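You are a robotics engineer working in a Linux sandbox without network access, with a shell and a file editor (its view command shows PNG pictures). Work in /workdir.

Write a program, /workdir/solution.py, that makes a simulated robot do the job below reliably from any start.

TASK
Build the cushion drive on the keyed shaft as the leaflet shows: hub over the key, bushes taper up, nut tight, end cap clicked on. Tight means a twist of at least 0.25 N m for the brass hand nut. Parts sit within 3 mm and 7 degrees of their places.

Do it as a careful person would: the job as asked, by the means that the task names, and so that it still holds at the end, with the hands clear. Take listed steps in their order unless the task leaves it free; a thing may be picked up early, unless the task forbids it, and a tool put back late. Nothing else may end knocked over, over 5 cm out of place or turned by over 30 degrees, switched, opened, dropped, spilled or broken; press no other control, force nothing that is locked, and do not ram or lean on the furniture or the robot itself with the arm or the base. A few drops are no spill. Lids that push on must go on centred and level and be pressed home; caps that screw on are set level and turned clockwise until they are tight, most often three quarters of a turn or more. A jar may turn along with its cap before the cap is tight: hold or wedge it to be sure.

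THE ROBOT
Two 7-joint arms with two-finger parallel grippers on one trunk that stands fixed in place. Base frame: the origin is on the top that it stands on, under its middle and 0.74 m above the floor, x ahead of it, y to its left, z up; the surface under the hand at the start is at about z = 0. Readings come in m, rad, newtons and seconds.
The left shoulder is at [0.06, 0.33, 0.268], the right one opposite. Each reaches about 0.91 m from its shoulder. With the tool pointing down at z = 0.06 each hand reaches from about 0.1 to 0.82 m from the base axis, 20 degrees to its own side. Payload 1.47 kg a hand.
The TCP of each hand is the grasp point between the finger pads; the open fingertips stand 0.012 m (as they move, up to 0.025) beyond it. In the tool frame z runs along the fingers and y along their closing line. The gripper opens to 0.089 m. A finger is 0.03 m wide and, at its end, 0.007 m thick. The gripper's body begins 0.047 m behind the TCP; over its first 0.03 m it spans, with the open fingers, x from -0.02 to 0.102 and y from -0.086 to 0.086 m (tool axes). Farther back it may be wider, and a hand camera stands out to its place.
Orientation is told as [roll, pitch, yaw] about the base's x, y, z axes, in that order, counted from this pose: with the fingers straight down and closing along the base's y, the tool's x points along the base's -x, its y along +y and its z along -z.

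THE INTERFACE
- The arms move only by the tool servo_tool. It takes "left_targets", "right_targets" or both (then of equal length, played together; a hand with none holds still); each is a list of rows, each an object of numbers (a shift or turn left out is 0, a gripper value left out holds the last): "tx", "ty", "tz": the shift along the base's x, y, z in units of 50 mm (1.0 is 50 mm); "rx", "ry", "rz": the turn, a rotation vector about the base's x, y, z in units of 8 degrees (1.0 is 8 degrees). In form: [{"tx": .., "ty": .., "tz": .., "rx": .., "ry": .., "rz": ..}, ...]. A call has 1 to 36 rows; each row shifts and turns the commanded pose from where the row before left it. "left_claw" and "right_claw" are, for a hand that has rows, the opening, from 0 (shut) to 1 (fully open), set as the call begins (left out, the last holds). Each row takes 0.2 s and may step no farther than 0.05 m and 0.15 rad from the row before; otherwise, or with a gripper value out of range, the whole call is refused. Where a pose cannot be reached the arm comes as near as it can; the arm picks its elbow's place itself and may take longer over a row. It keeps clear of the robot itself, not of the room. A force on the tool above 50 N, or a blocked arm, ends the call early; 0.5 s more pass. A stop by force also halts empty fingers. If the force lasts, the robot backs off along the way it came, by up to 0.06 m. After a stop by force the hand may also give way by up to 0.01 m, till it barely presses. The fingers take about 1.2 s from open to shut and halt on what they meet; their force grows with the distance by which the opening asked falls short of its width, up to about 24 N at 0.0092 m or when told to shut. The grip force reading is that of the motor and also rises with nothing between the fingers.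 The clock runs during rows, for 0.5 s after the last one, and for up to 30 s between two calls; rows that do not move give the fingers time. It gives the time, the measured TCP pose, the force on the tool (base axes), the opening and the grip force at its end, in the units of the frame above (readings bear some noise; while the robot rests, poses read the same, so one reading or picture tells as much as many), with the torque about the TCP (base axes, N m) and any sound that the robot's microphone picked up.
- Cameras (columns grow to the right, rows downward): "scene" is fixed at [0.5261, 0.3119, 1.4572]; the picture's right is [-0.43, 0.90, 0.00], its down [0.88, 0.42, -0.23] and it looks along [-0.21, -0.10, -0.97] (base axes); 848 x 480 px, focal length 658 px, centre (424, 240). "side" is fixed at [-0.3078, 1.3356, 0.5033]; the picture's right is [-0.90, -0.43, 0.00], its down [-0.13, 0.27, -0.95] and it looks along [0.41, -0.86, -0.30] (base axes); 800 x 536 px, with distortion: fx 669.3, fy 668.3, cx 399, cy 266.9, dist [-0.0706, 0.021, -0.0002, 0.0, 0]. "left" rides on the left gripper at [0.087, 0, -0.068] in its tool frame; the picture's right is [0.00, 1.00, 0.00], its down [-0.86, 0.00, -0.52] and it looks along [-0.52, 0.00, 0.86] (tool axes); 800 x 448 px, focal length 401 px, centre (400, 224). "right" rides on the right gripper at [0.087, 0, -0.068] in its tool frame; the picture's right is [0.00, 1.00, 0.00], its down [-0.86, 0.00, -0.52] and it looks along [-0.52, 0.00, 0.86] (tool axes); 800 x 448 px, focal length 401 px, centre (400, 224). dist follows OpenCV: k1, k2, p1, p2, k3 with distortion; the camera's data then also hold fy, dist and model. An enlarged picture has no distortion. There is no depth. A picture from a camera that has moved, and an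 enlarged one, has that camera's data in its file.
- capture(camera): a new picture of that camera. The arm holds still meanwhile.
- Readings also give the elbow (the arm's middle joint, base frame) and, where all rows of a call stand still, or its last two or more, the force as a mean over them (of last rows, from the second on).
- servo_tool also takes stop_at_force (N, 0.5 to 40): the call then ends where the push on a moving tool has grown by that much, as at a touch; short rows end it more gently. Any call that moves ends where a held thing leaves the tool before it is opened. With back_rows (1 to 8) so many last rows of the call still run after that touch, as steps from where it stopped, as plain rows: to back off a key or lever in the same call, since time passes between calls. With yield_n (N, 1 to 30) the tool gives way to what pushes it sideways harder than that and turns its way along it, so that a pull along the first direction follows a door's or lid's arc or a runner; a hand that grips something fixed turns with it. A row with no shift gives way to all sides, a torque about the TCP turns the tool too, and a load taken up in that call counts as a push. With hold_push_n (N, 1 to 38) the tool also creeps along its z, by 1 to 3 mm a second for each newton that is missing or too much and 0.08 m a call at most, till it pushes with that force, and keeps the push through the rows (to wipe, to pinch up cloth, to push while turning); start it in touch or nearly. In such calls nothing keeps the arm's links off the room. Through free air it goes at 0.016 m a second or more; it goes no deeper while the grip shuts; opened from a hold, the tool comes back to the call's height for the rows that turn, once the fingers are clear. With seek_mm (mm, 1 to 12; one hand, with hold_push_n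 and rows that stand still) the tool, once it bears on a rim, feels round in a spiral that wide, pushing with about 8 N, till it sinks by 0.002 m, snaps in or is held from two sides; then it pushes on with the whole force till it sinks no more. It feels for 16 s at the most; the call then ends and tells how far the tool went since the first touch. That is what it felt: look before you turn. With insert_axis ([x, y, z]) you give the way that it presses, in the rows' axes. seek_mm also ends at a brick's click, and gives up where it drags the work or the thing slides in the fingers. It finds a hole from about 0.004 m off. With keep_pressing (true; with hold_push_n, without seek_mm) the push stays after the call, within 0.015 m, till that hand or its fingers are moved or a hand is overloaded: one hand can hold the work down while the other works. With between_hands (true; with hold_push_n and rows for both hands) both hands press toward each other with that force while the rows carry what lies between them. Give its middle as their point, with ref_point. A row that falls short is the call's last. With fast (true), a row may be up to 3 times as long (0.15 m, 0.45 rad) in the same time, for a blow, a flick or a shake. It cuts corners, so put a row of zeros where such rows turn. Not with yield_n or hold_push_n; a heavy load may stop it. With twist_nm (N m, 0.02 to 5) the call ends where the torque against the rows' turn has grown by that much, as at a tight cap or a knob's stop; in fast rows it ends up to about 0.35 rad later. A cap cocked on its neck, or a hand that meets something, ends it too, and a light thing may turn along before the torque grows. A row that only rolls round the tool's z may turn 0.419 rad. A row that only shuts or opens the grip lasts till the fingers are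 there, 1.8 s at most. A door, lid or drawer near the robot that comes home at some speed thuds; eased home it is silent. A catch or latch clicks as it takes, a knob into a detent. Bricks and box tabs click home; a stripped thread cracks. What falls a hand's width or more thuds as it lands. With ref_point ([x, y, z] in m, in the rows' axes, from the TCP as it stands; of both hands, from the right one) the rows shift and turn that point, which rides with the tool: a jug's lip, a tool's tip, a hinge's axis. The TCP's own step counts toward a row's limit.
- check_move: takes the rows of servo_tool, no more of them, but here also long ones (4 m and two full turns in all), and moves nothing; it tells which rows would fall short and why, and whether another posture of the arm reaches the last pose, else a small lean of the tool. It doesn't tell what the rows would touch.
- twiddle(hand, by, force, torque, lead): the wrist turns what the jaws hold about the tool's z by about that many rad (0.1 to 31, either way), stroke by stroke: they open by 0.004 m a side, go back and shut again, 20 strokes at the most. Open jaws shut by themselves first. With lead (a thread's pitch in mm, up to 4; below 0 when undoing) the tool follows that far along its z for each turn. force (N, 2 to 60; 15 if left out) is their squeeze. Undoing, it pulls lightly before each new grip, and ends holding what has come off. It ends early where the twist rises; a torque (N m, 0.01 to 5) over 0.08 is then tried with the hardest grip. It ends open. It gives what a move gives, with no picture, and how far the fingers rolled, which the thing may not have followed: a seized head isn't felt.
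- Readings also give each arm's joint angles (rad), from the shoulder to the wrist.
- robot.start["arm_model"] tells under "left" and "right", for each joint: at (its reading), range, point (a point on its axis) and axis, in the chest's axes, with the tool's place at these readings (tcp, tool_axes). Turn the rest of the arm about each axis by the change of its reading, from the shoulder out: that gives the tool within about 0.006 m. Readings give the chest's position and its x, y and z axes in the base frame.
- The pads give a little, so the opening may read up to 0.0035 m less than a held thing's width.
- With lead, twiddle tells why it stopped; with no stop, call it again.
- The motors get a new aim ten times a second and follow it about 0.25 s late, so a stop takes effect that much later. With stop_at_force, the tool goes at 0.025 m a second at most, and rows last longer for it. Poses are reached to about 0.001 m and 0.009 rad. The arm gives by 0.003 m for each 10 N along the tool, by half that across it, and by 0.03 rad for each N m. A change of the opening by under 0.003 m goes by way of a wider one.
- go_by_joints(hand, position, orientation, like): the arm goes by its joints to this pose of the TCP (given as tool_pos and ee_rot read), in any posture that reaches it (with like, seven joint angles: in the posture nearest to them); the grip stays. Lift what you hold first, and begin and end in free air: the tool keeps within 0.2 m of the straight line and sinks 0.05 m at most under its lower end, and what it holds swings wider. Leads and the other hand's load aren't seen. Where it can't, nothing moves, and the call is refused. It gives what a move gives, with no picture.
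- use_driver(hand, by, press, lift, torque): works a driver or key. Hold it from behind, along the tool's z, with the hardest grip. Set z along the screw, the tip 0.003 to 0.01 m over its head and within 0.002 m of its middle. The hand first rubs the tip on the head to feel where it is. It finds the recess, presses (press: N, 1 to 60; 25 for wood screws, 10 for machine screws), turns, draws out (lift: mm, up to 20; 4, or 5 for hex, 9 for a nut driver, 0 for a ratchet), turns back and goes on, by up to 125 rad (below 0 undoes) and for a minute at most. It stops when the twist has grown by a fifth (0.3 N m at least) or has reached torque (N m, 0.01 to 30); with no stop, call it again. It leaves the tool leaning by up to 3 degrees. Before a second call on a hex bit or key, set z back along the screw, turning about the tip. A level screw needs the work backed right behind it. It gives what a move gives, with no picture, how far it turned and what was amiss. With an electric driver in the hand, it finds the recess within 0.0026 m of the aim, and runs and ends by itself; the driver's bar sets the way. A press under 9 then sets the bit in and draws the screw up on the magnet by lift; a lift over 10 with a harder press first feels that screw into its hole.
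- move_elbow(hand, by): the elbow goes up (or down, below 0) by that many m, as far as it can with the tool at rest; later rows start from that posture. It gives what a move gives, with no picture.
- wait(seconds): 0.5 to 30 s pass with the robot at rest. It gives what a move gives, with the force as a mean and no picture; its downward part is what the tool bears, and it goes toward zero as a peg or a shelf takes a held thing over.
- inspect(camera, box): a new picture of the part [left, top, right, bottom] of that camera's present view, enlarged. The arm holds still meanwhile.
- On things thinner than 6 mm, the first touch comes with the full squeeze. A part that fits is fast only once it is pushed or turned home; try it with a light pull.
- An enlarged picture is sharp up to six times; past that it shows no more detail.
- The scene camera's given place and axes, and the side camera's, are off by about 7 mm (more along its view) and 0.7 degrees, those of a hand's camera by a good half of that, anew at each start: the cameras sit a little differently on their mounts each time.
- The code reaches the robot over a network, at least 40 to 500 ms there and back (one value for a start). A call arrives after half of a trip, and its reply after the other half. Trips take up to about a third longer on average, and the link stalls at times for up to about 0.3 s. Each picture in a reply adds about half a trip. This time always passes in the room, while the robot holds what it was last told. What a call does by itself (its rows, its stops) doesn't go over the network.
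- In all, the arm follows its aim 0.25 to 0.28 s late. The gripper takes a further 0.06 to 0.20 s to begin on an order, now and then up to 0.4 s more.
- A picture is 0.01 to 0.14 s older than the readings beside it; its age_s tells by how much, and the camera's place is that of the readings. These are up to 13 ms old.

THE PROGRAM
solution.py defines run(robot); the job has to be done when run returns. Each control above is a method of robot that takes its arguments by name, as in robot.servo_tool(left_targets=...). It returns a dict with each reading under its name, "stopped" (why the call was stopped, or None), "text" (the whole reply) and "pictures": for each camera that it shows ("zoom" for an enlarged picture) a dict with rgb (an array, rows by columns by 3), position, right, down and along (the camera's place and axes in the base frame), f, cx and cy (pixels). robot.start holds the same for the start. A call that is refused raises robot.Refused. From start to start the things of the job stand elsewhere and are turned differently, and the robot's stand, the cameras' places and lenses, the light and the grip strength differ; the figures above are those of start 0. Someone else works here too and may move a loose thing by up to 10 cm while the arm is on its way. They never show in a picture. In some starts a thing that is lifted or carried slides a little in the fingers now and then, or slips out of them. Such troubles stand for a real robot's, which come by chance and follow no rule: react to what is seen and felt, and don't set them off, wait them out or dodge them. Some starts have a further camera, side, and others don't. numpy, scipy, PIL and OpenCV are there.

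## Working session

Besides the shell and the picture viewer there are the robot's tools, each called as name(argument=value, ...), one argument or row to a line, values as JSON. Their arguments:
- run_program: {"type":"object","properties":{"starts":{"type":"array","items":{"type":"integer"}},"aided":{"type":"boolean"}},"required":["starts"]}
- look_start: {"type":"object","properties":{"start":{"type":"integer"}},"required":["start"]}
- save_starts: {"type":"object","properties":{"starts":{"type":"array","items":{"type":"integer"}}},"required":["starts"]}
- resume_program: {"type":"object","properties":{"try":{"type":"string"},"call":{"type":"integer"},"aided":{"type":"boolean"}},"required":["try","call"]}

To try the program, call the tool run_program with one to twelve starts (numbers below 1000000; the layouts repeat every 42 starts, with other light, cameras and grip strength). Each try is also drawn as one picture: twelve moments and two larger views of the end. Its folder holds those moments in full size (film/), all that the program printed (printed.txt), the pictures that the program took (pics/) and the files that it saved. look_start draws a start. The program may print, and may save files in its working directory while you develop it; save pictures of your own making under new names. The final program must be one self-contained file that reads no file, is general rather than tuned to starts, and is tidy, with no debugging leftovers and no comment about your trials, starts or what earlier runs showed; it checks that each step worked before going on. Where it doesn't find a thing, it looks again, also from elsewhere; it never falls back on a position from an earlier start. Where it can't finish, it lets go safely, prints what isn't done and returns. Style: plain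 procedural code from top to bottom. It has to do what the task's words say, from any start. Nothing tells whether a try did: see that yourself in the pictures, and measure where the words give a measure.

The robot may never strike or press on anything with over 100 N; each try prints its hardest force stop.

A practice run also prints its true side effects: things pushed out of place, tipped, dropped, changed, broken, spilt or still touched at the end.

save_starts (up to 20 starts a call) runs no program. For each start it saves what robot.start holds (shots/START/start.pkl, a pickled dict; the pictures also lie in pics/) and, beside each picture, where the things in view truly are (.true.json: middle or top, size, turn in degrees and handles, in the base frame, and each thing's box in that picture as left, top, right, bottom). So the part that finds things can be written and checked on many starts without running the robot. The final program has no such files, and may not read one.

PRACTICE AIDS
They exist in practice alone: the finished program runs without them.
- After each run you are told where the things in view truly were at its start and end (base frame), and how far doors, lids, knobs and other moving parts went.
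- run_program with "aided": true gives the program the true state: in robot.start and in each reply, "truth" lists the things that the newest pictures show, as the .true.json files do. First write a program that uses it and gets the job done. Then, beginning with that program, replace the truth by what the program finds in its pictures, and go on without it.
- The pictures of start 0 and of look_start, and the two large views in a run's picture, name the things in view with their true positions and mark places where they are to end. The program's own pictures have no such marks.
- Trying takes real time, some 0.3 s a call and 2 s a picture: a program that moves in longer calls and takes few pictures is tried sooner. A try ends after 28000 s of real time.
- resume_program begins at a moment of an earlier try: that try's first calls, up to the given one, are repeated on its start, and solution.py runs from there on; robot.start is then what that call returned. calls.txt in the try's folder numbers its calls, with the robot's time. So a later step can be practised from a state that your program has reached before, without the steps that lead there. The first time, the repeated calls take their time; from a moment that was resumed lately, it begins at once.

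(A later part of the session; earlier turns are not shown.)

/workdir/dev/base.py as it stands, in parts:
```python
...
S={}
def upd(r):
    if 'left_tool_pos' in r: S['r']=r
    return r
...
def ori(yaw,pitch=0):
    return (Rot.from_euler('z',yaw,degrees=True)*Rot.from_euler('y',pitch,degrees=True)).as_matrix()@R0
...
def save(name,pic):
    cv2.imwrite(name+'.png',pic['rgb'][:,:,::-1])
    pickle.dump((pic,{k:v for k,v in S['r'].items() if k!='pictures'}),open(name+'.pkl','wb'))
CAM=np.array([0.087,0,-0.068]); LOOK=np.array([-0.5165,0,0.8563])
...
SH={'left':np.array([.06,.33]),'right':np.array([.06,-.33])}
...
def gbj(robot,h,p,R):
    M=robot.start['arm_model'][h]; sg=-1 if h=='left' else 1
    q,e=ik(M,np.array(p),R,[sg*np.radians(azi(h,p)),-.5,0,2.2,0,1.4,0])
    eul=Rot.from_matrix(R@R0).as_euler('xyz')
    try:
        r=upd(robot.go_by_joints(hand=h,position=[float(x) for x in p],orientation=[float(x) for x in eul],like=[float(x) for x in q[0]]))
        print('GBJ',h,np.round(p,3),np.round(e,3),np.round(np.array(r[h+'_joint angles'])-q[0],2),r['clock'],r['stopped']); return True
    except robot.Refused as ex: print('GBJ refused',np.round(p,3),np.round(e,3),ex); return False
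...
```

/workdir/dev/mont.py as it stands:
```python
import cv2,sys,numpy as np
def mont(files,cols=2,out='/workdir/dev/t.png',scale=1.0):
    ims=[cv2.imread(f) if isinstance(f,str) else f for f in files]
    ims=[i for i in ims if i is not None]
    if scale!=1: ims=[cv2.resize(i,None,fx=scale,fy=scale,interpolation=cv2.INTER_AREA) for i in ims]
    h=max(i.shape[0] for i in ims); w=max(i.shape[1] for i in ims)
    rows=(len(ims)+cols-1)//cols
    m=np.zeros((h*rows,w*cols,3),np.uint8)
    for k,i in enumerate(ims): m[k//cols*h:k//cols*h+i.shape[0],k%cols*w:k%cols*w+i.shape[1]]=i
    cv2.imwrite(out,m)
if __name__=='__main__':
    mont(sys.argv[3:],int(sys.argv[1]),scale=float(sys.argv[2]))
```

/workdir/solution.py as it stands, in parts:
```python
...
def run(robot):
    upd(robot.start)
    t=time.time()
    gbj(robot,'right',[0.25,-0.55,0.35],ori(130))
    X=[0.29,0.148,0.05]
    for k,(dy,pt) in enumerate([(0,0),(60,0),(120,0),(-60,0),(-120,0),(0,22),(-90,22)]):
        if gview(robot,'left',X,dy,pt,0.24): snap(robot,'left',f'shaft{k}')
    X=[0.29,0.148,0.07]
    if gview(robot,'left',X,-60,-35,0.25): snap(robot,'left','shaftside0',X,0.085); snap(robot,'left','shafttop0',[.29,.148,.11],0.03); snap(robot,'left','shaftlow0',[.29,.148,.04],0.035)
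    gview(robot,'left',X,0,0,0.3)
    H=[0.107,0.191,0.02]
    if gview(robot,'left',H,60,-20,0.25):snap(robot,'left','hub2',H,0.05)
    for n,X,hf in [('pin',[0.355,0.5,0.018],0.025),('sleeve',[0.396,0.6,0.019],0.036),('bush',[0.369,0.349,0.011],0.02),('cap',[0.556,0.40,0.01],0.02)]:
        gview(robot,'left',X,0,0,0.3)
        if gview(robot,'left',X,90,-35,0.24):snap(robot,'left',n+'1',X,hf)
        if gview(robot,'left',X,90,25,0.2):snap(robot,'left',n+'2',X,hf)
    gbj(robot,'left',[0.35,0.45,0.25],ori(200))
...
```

View /workdir/dev/t.png

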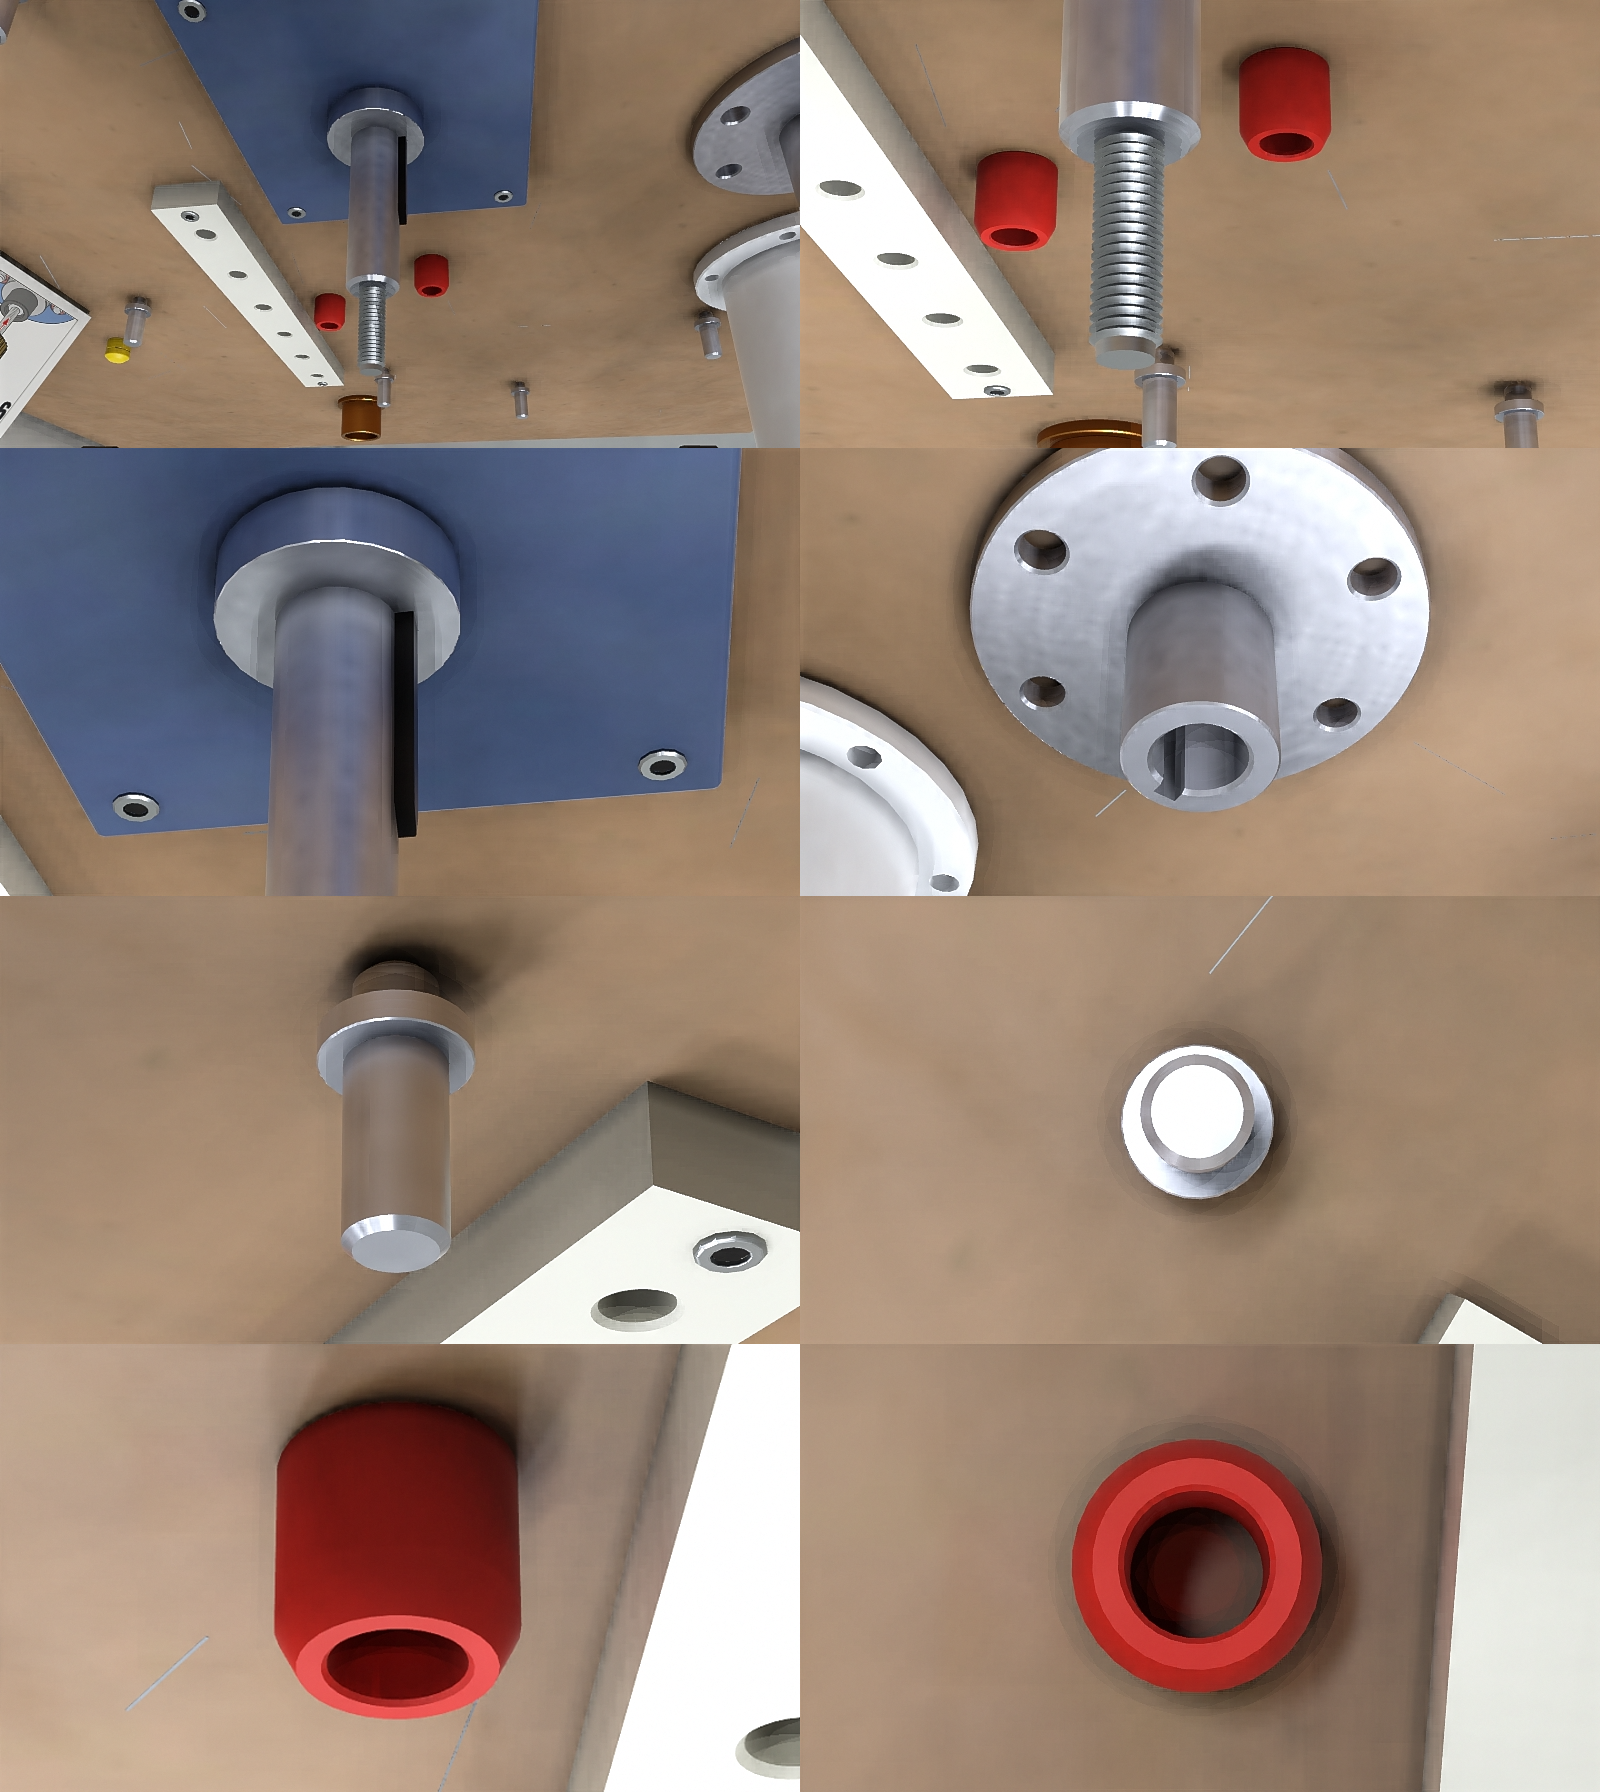

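```bash
cd /workdir; d=runs/007_start0; python3 dev/mont.py 3 0.7 $d/{sleeve1,sleeve2,cap1,cap2,spacer1,spacer2,nut1,nut2,pulley1,pulley2,washer1}.png; cp dev/t.png dev/t1.png;  python3 dev/mont.py 4 0.55 $d/grip180_{1,0.55,0.25,0}.png $d/grip90_{1,0.55,0.25,0}.png $d/own180_{1,0.55,0.25,0}.png
```

```text
(no output)
```

View /workdir/dev/t1.png

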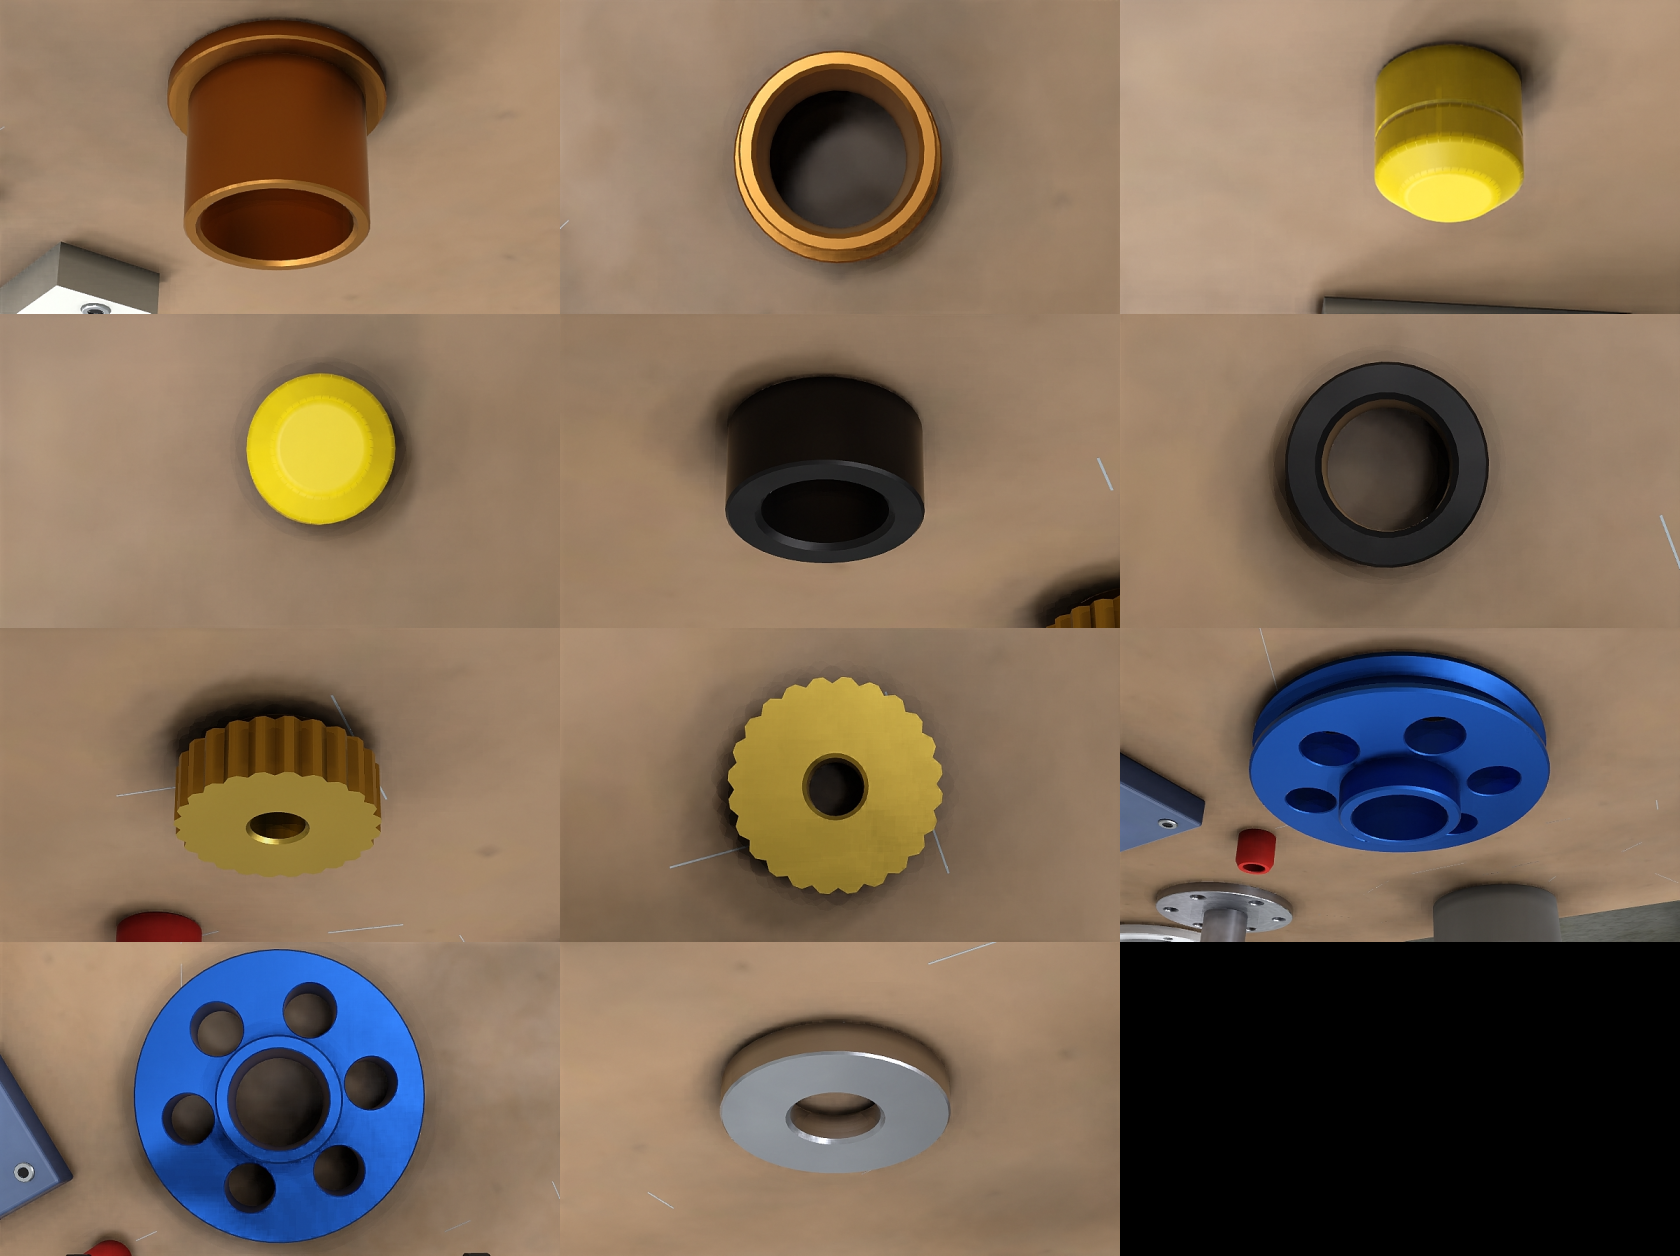

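View /workdir/dev/t.png

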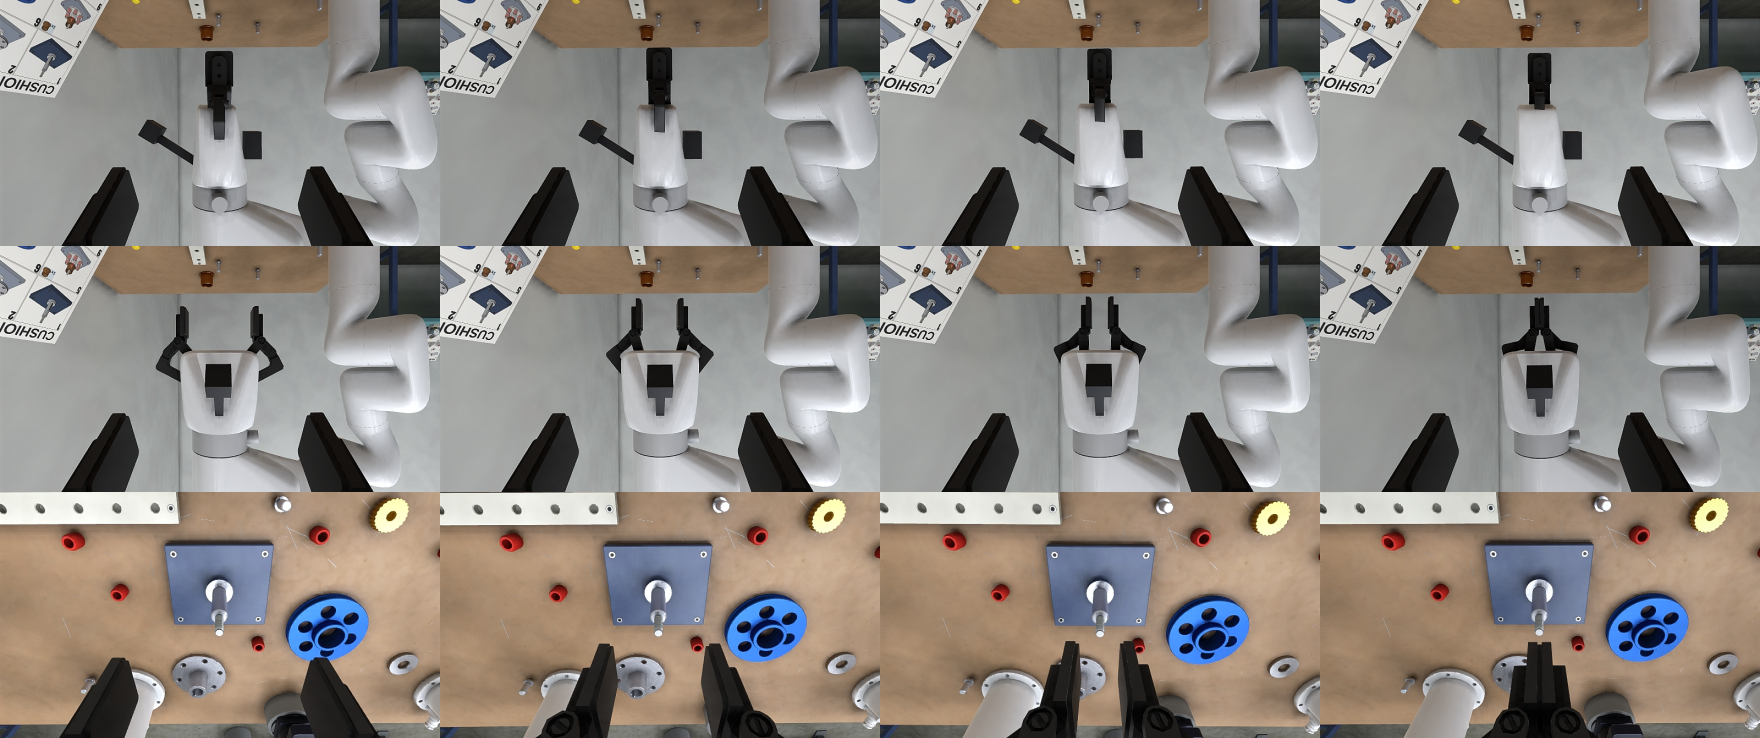

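```bash
cd /workdir; cat > dev/cal0.py <<'E'
import pickle,numpy as np,cv2,glob
from scipy.spatial.transform import Rotation as Rot
from scipy.optimize import least_squares
np.set_printoptions(precision=4,suppress=True,linewidth=150)
def load(f): return pickle.load(open(f,'rb'))
def cam(p,m=np.zeros(6)):
    A=np.c_[p['right'],p['down'],p['along']]; A=Rot.from_matrix(A).as_matrix()
    return p['position']+A@m[:3], A@Rot.from_rotvec(m[3:]).as_matrix()
def proj(p,X,m=np.zeros(6)):
    c,A=cam(p,m); q=(np.atleast_2d(X)-c)@A
    return q[:,:2]/q[:,2:]*p['f']+[p['cx'],p['cy']]
def ringfit(p,X,m,r,W):
    a=np.linspace(0,2*np.pi,40,endpoint=False); C=np.c_[np.cos(a),np.sin(a),0*a]
    g=cv2.cvtColor(p['rgb'],cv2.COLOR_RGB2GRAY).astype(np.float32)
    u0=proj(p,X,m)[0]; best=None
    if not(15<u0[0]<785 and 15<u0[1]<433): return None
    for w,st in [(W,.5),(1,.05)]:
        d=np.stack(np.meshgrid(np.arange(-w,w+.01,st),np.arange(-w,w+.01,st)),-1).reshape(-1,1,2)+(0 if best is None else best)
        def smp(rr):
            uv=(proj(p,X+rr*C,m)[None]+d).astype(np.float32)-0.5
            return cv2.remap(g,uv[...,0],uv[...,1],cv2.INTER_CUBIC).mean(1)
        s=smp(r*1.3)-smp(r*.7); best=d[s.argmax(),0]
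    return u0+best,s.max()
if __name__=='__main__':
    P=[load(f'runs/007_start0/shaft{k}.pkl')[0] for k in range(7)]
    X=np.array([[.29+a*.064,.148+b*.064,.013] for a in(-1,1) for b in(-1,1)])
    m=np.zeros(6)
    for it,W in enumerate([12,3,2]):
        obs=[]
        for i,p in enumerate(P):
            for j in range(4):
                o=ringfit(p,X[j],m,.0025,W)
                if o and o[1]>50: obs.append((i,j,o[0]))
        def res(x): return np.concatenate([proj(P[i],x[6:].reshape(4,3)[j],x[:6])[0]-u for i,j,u in obs])
        s=least_squares(res,np.r_[m,X.ravel()],loss='soft_l1',f_scale=.5); m=s.x[:6]; X=s.x[6:].reshape(4,3)
        print(len(obs),np.sqrt(np.mean(s.fun**2)),m); print(X)
    print(s.fun.reshape(-1,2).round(2).tolist()); print(X.mean(0),[np.linalg.norm(X[a]-X[b]) for a,b in[(0,1),(2,3),(0,2),(1,3)]])
    np.save('dev/m_left0.npy',m)
E
python3 dev/cal0.py
```

```text
12 0.1541303885677672 [-0.0005  0.0121 -0.0845  0.0001  0.0035  0.0025]
[[ 0.2459 -0.1197  0.0188]
 [ 0.2365  0.208   0.0129]
 [ 0.3738  0.0665  0.0053]
 [ 0.3739  0.2356  0.0053]]
12 0.47282634235702664 [ 0.003   0.0143 -0.0731  0.0104 -0.0074  0.0088]
[[0.6595 0.4579 0.0069]
 [0.1936 0.2274 0.0125]
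 [0.3702 0.0683 0.0054]
 [0.3722 0.2323 0.0049]]
12 0.3150200813273228 [ 0.0014  0.0038 -0.0168  0.0064 -0.0037  0.0069]
[[ 1.0709  0.5025 -0.0167]
 [ 0.2004  0.2257  0.0114]
 [ 0.3556  0.083   0.0139]
 [ 0.3566  0.2169  0.014 ]]
[[-0.18, -0.75], [0.11, -0.25], [-0.43, -0.01], [-0.16, 0.23], [0.33, 0.53], [0.04, -0.14], [-0.06, -0.27], [0.06, 0.49], [0.04, -0.64], [0.11, 0.43], [-0.16, -0.0], [0.23, 0.17]]
[0.4959 0.257  0.0057] [np.float64(0.9138947219060999), np.float64(0.13395712862152886), np.float64(0.829799787180146), np.float64(0.1565117402160371)]
```

```bash
cd /workdir; python3 - <<'E'
import sys; sys.path.insert(0,'dev')
from cal0 import *
p=load('runs/005_start0/shaft0.pkl')[0]
def bp(p,u,v,z):
    r=p['along']+p['right']*(u-p['cx'])/p['f']+p['down']*(v-p['cy'])/p['f']
    return np.round(p['position']+r*(z-p['position'][2])/r[2],4)
for u,v in [(290,73),(512,73),(310,232),(490,232)]: print(bp(p,u,v,.013))
E
sed -i 's/\[.29+a\*.064,.148+b\*.064,.013\]/[.296+a*.054,.148+b*.064,.013]/' dev/cal0.py; python3 dev/cal0.py
```

```text
[0.2481 0.0863 0.013 ]
[0.2479 0.2125 0.013 ]
[0.355  0.0855 0.013 ]
[0.3549 0.2127 0.013 ]
26 0.15056124823430733 [-0.0006  0.0106 -0.0664  0.0034  0.004   0.0021]
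[[0.2347 0.071  0.0078]
 [0.2347 0.2308 0.0079]
 [0.3691 0.0711 0.0078]
 [0.3691 0.2307 0.0077]]
26 0.16713237564362765 [ 0.0002  0.0104 -0.0673  0.0025  0.0016  0.0029]
[[0.2345 0.0708 0.0077]
 [0.2347 0.2311 0.0076]
 [0.3693 0.0707 0.0074]
 [0.3696 0.231  0.0072]]
26 0.17255879061374063 [ 0.0001  0.0108 -0.07    0.0026  0.0016  0.0034]
[[0.234  0.0702 0.0073]
 [0.2343 0.2319 0.0072]
 [0.3699 0.0699 0.0069]
 [0.3702 0.2317 0.007 ]]
[[0.01, 0.08], [0.33, -0.1], [-0.17, -0.38], [0.2, -0.08], [-0.07, -0.12], [0.06, -0.14], [-0.24, -0.08], [-0.2, -0.09], [-0.23, -0.07], [-0.26, 0.14], [-0.01, -0.02], [-0.05, -0.05], [0.31, 0.1], [0.16, -0.2], [0.13, 0.07], [-0.03, 0.42], [-0.12, 0.08], [0.02, 0.49], [0.28, -0.08], [0.06, 0.11], [0.03, -0.26], [-0.07, 0.18], [-0.07, 0.16], [-0.03, -0.11], [-0.01, 0.01], [0.09, 0.03]]
[0.3021 0.1509 0.0071] [np.float64(0.16171616110195772), np.float64(0.161756805003873), np.float64(0.13596832341803422), np.float64(0.13589253479433655)]
```

```bash
cd /workdir; python3 - <<'E'
import re
s=open('dev/cal0.py').read()
s=s.replace("for k in range(7)]","for k in range(7)]+[load(f'runs/007_start0/{n}.pkl')[0] for n in ['own180_1','own90_1','own180_0','own90_0','shaftside0']]+[load(f'runs/005_start0/shaft{k}.pkl')[0] for k in range(8)]").replace("[.296+a*.054,.148+b*.064,.013]","[.302+a*.053,.15+b*.063,.013]").replace("print(s.fun.reshape(-1,2).round(2).tolist()); ","")
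open('dev/cal0.py','w').write(s)
E
python3 dev/cal0.py
```

```text
72 0.19876152807222988 [-0.0005  0.0008 -0.0021  0.0031  0.0041  0.0016]
[[0.2464 0.0874 0.0172]
 [0.2463 0.2131 0.0172]
 [0.3522 0.0875 0.017 ]
 [0.3521 0.2132 0.0171]]
72 0.20056632849307346 [-0.0005  0.0007 -0.0021  0.0031  0.0042  0.0017]
[[0.2464 0.0874 0.0172]
 [0.2463 0.2131 0.0173]
 [0.3522 0.0875 0.0171]
 [0.3521 0.2132 0.0171]]
72 0.20301907133933153 [-0.0005  0.0007 -0.0021  0.003   0.0042  0.0017]
[[0.2464 0.0874 0.0172]
 [0.2463 0.2131 0.0172]
 [0.3522 0.0875 0.017 ]
 [0.3521 0.2132 0.0171]]
[0.2993 0.1503 0.0171] [np.float64(0.12572507826019494), np.float64(0.12571275202921486), np.float64(0.10575639885810112), np.float64(0.10578707891978527)]
```

```bash
cd /workdir; cat > dev/unwrap.py <<'E'
import sys; sys.path.insert(0,'/workdir/dev')
from cal0 import *
from mont import mont
def unwrap(p,m,xy,rmax,z0,z1,k,step=5):
    c,A=cam(p,m); d=np.array(xy)-c[:2]; d/=np.linalg.norm(d); n=np.array([d[1],-d[0]])
    r,z=np.meshgrid(np.arange(-rmax,rmax,1/k),np.arange(z1,z0,-1/k))
    X=np.c_[xy[0]+n[0]*r.ravel()/1e3,xy[1]+n[1]*r.ravel()/1e3,z.ravel()/1e3]
    uv=(proj(p,X,m)-.5).astype(np.float32).reshape(*r.shape,2)
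    im=cv2.remap(p['rgb'][:,:,::-1].copy(),uv[...,0],uv[...,1],cv2.INTER_CUBIC); o=im.copy()
    for a in range(-int(rmax//step)*step,int(rmax)+1,step):
        cv2.line(o,(int((a+rmax)*k),0),(int((a+rmax)*k),2000),(0,255,0)); cv2.putText(im,str(a),(int((a+rmax)*k),12),0,.4,(255,255,255))
    for a in range(int(z0//step)*step,int(z1)+1,step):
        cv2.line(o,(0,int((z1-a)*k)),(2000,int((z1-a)*k)),(0,255,0)); cv2.putText(im,str(a),(0,int((z1-a)*k)),0,.4,(255,255,255))
    return cv2.addWeighted(im,.75,o,.25,0)
if __name__=='__main__':
    m=np.load('dev/m_left0.npy'); L=lambda n:load(f'runs/007_start0/{n}.pkl')[0]
    mont([unwrap(L('shafttop0'),m,[.2993,.1503],20,90,150,11),unwrap(L('shaftlow0'),m,[.2993,.1503],25,5,75,9),unwrap(L('pin1'),m,[.355,.5],15,-4,40,15),
      unwrap(L('bush1'),m,[.369,.349],15,-6,28,18),unwrap(L('sleeve1'),m,[.396,.6],30,-10,50,9),unwrap(L('cap1'),m,[.5564,.3997],15,-6,28,18)],3)
E
python3 dev/unwrap.py
```

```text
(no output)
```

View /workdir/dev/t.png

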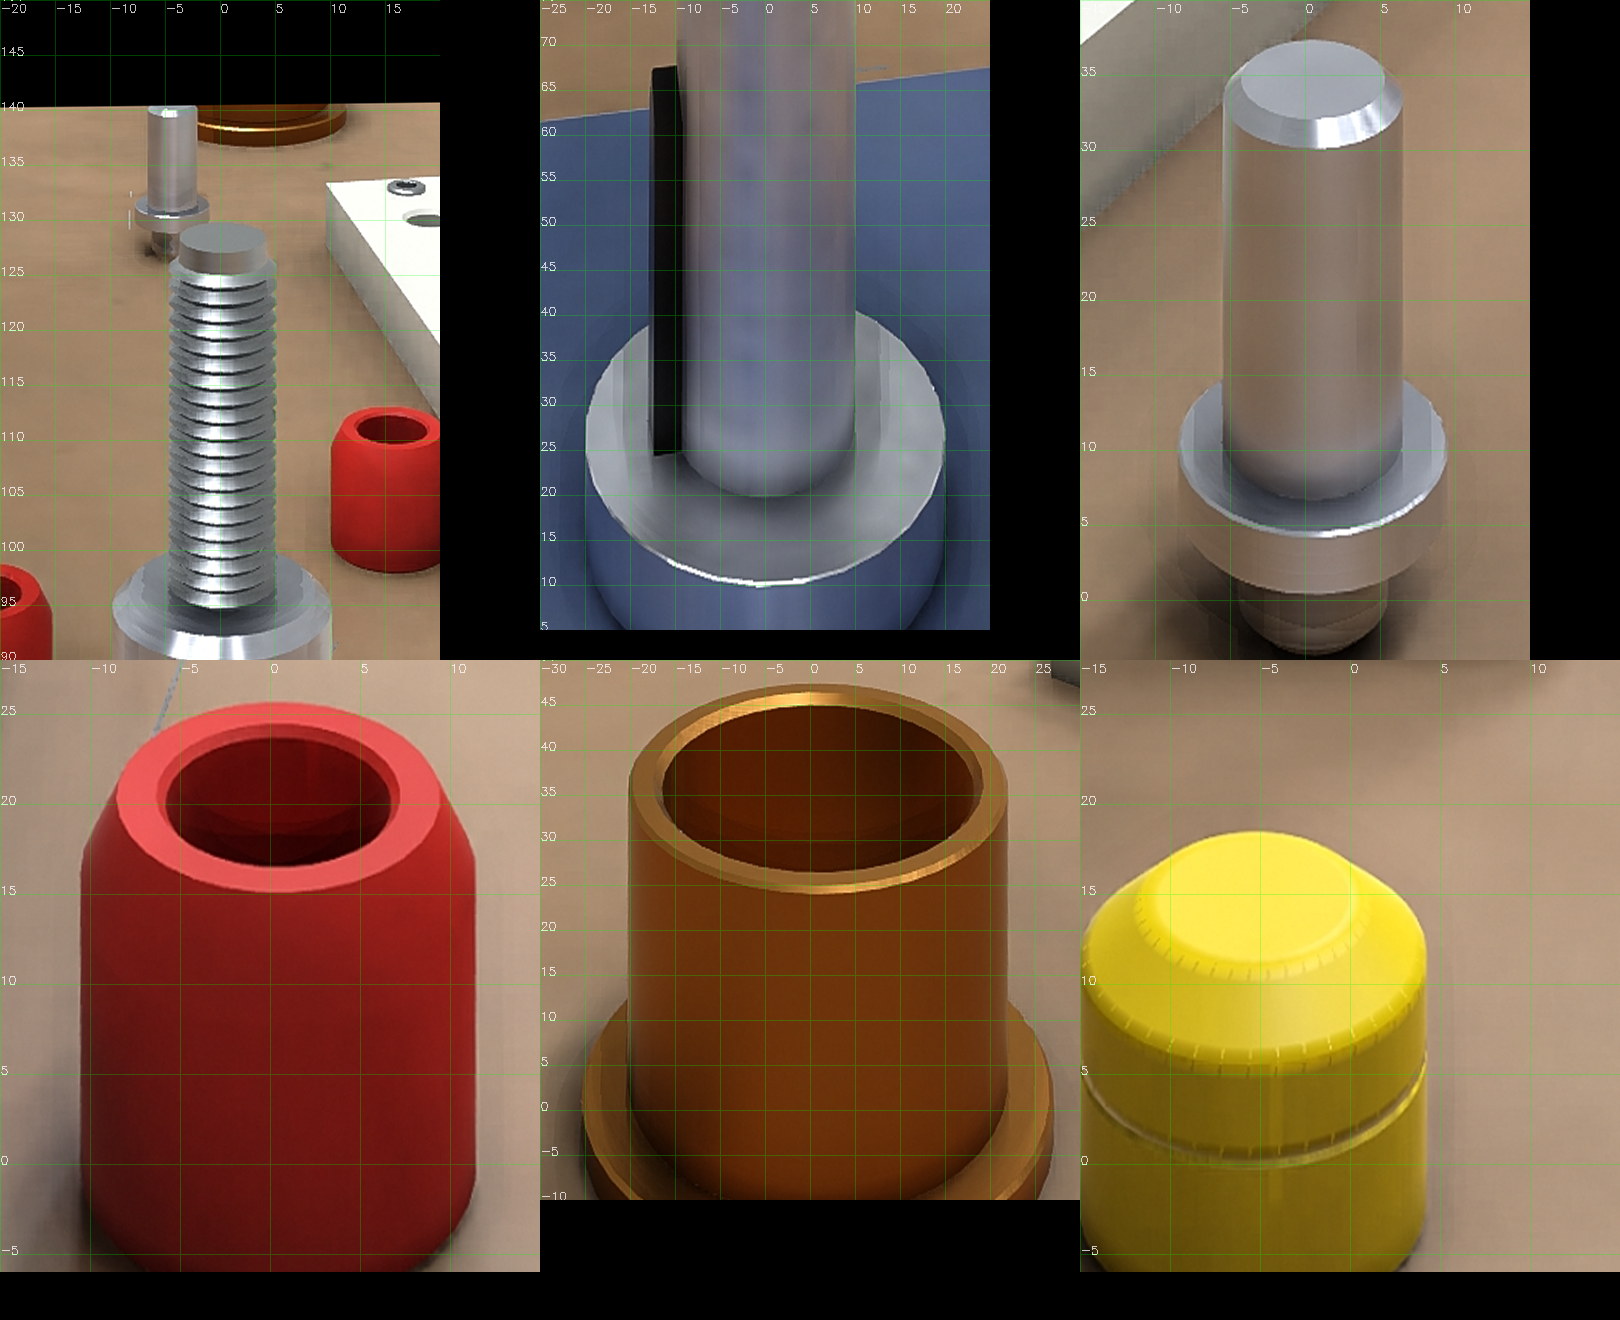

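```bash
cd /workdir
cat dev/base.py | sed 's/^        print(.GBJ.,h.*/        return True/' > solution.py; cat >> solution.py <<'E'
def run(robot):
    upd(robot.start)
    truth=[]
    def park(h):
        sg=1 if h=='left' else -1
        return gbj(robot,h,[0.06,sg*0.58,0.36],ori(180+sg*90))
    upd(robot.servo_tool(left_targets=[{}],right_targets=[{}],left_claw=0,right_claw=0))
    a=park('right'); park('left')
    if not a: park('right')
    k=0
    for h,sg in [('left',1),('right',-1)]:
        for az,r in [(110,.35),(55,.42),(10,.46),(-35,.47),(-75,.37)]:
            R=ori(180+sg*az,17); c=np.r_[SH[h]+r*np.array([np.cos(np.radians(az)),sg*np.sin(np.radians(az))]),.42]
            if gbj(robot,h,c-R@CAM,R):
                rr=robot.capture(camera=h); pickle.dump((h,rr['pictures'][h],{k:v for k,v in S['r'].items() if k!='pictures'},rr.get('truth')),open(f'v{k}.pkl','wb'))
            k+=1
        park(h)
E
```

```text
(no output)
```

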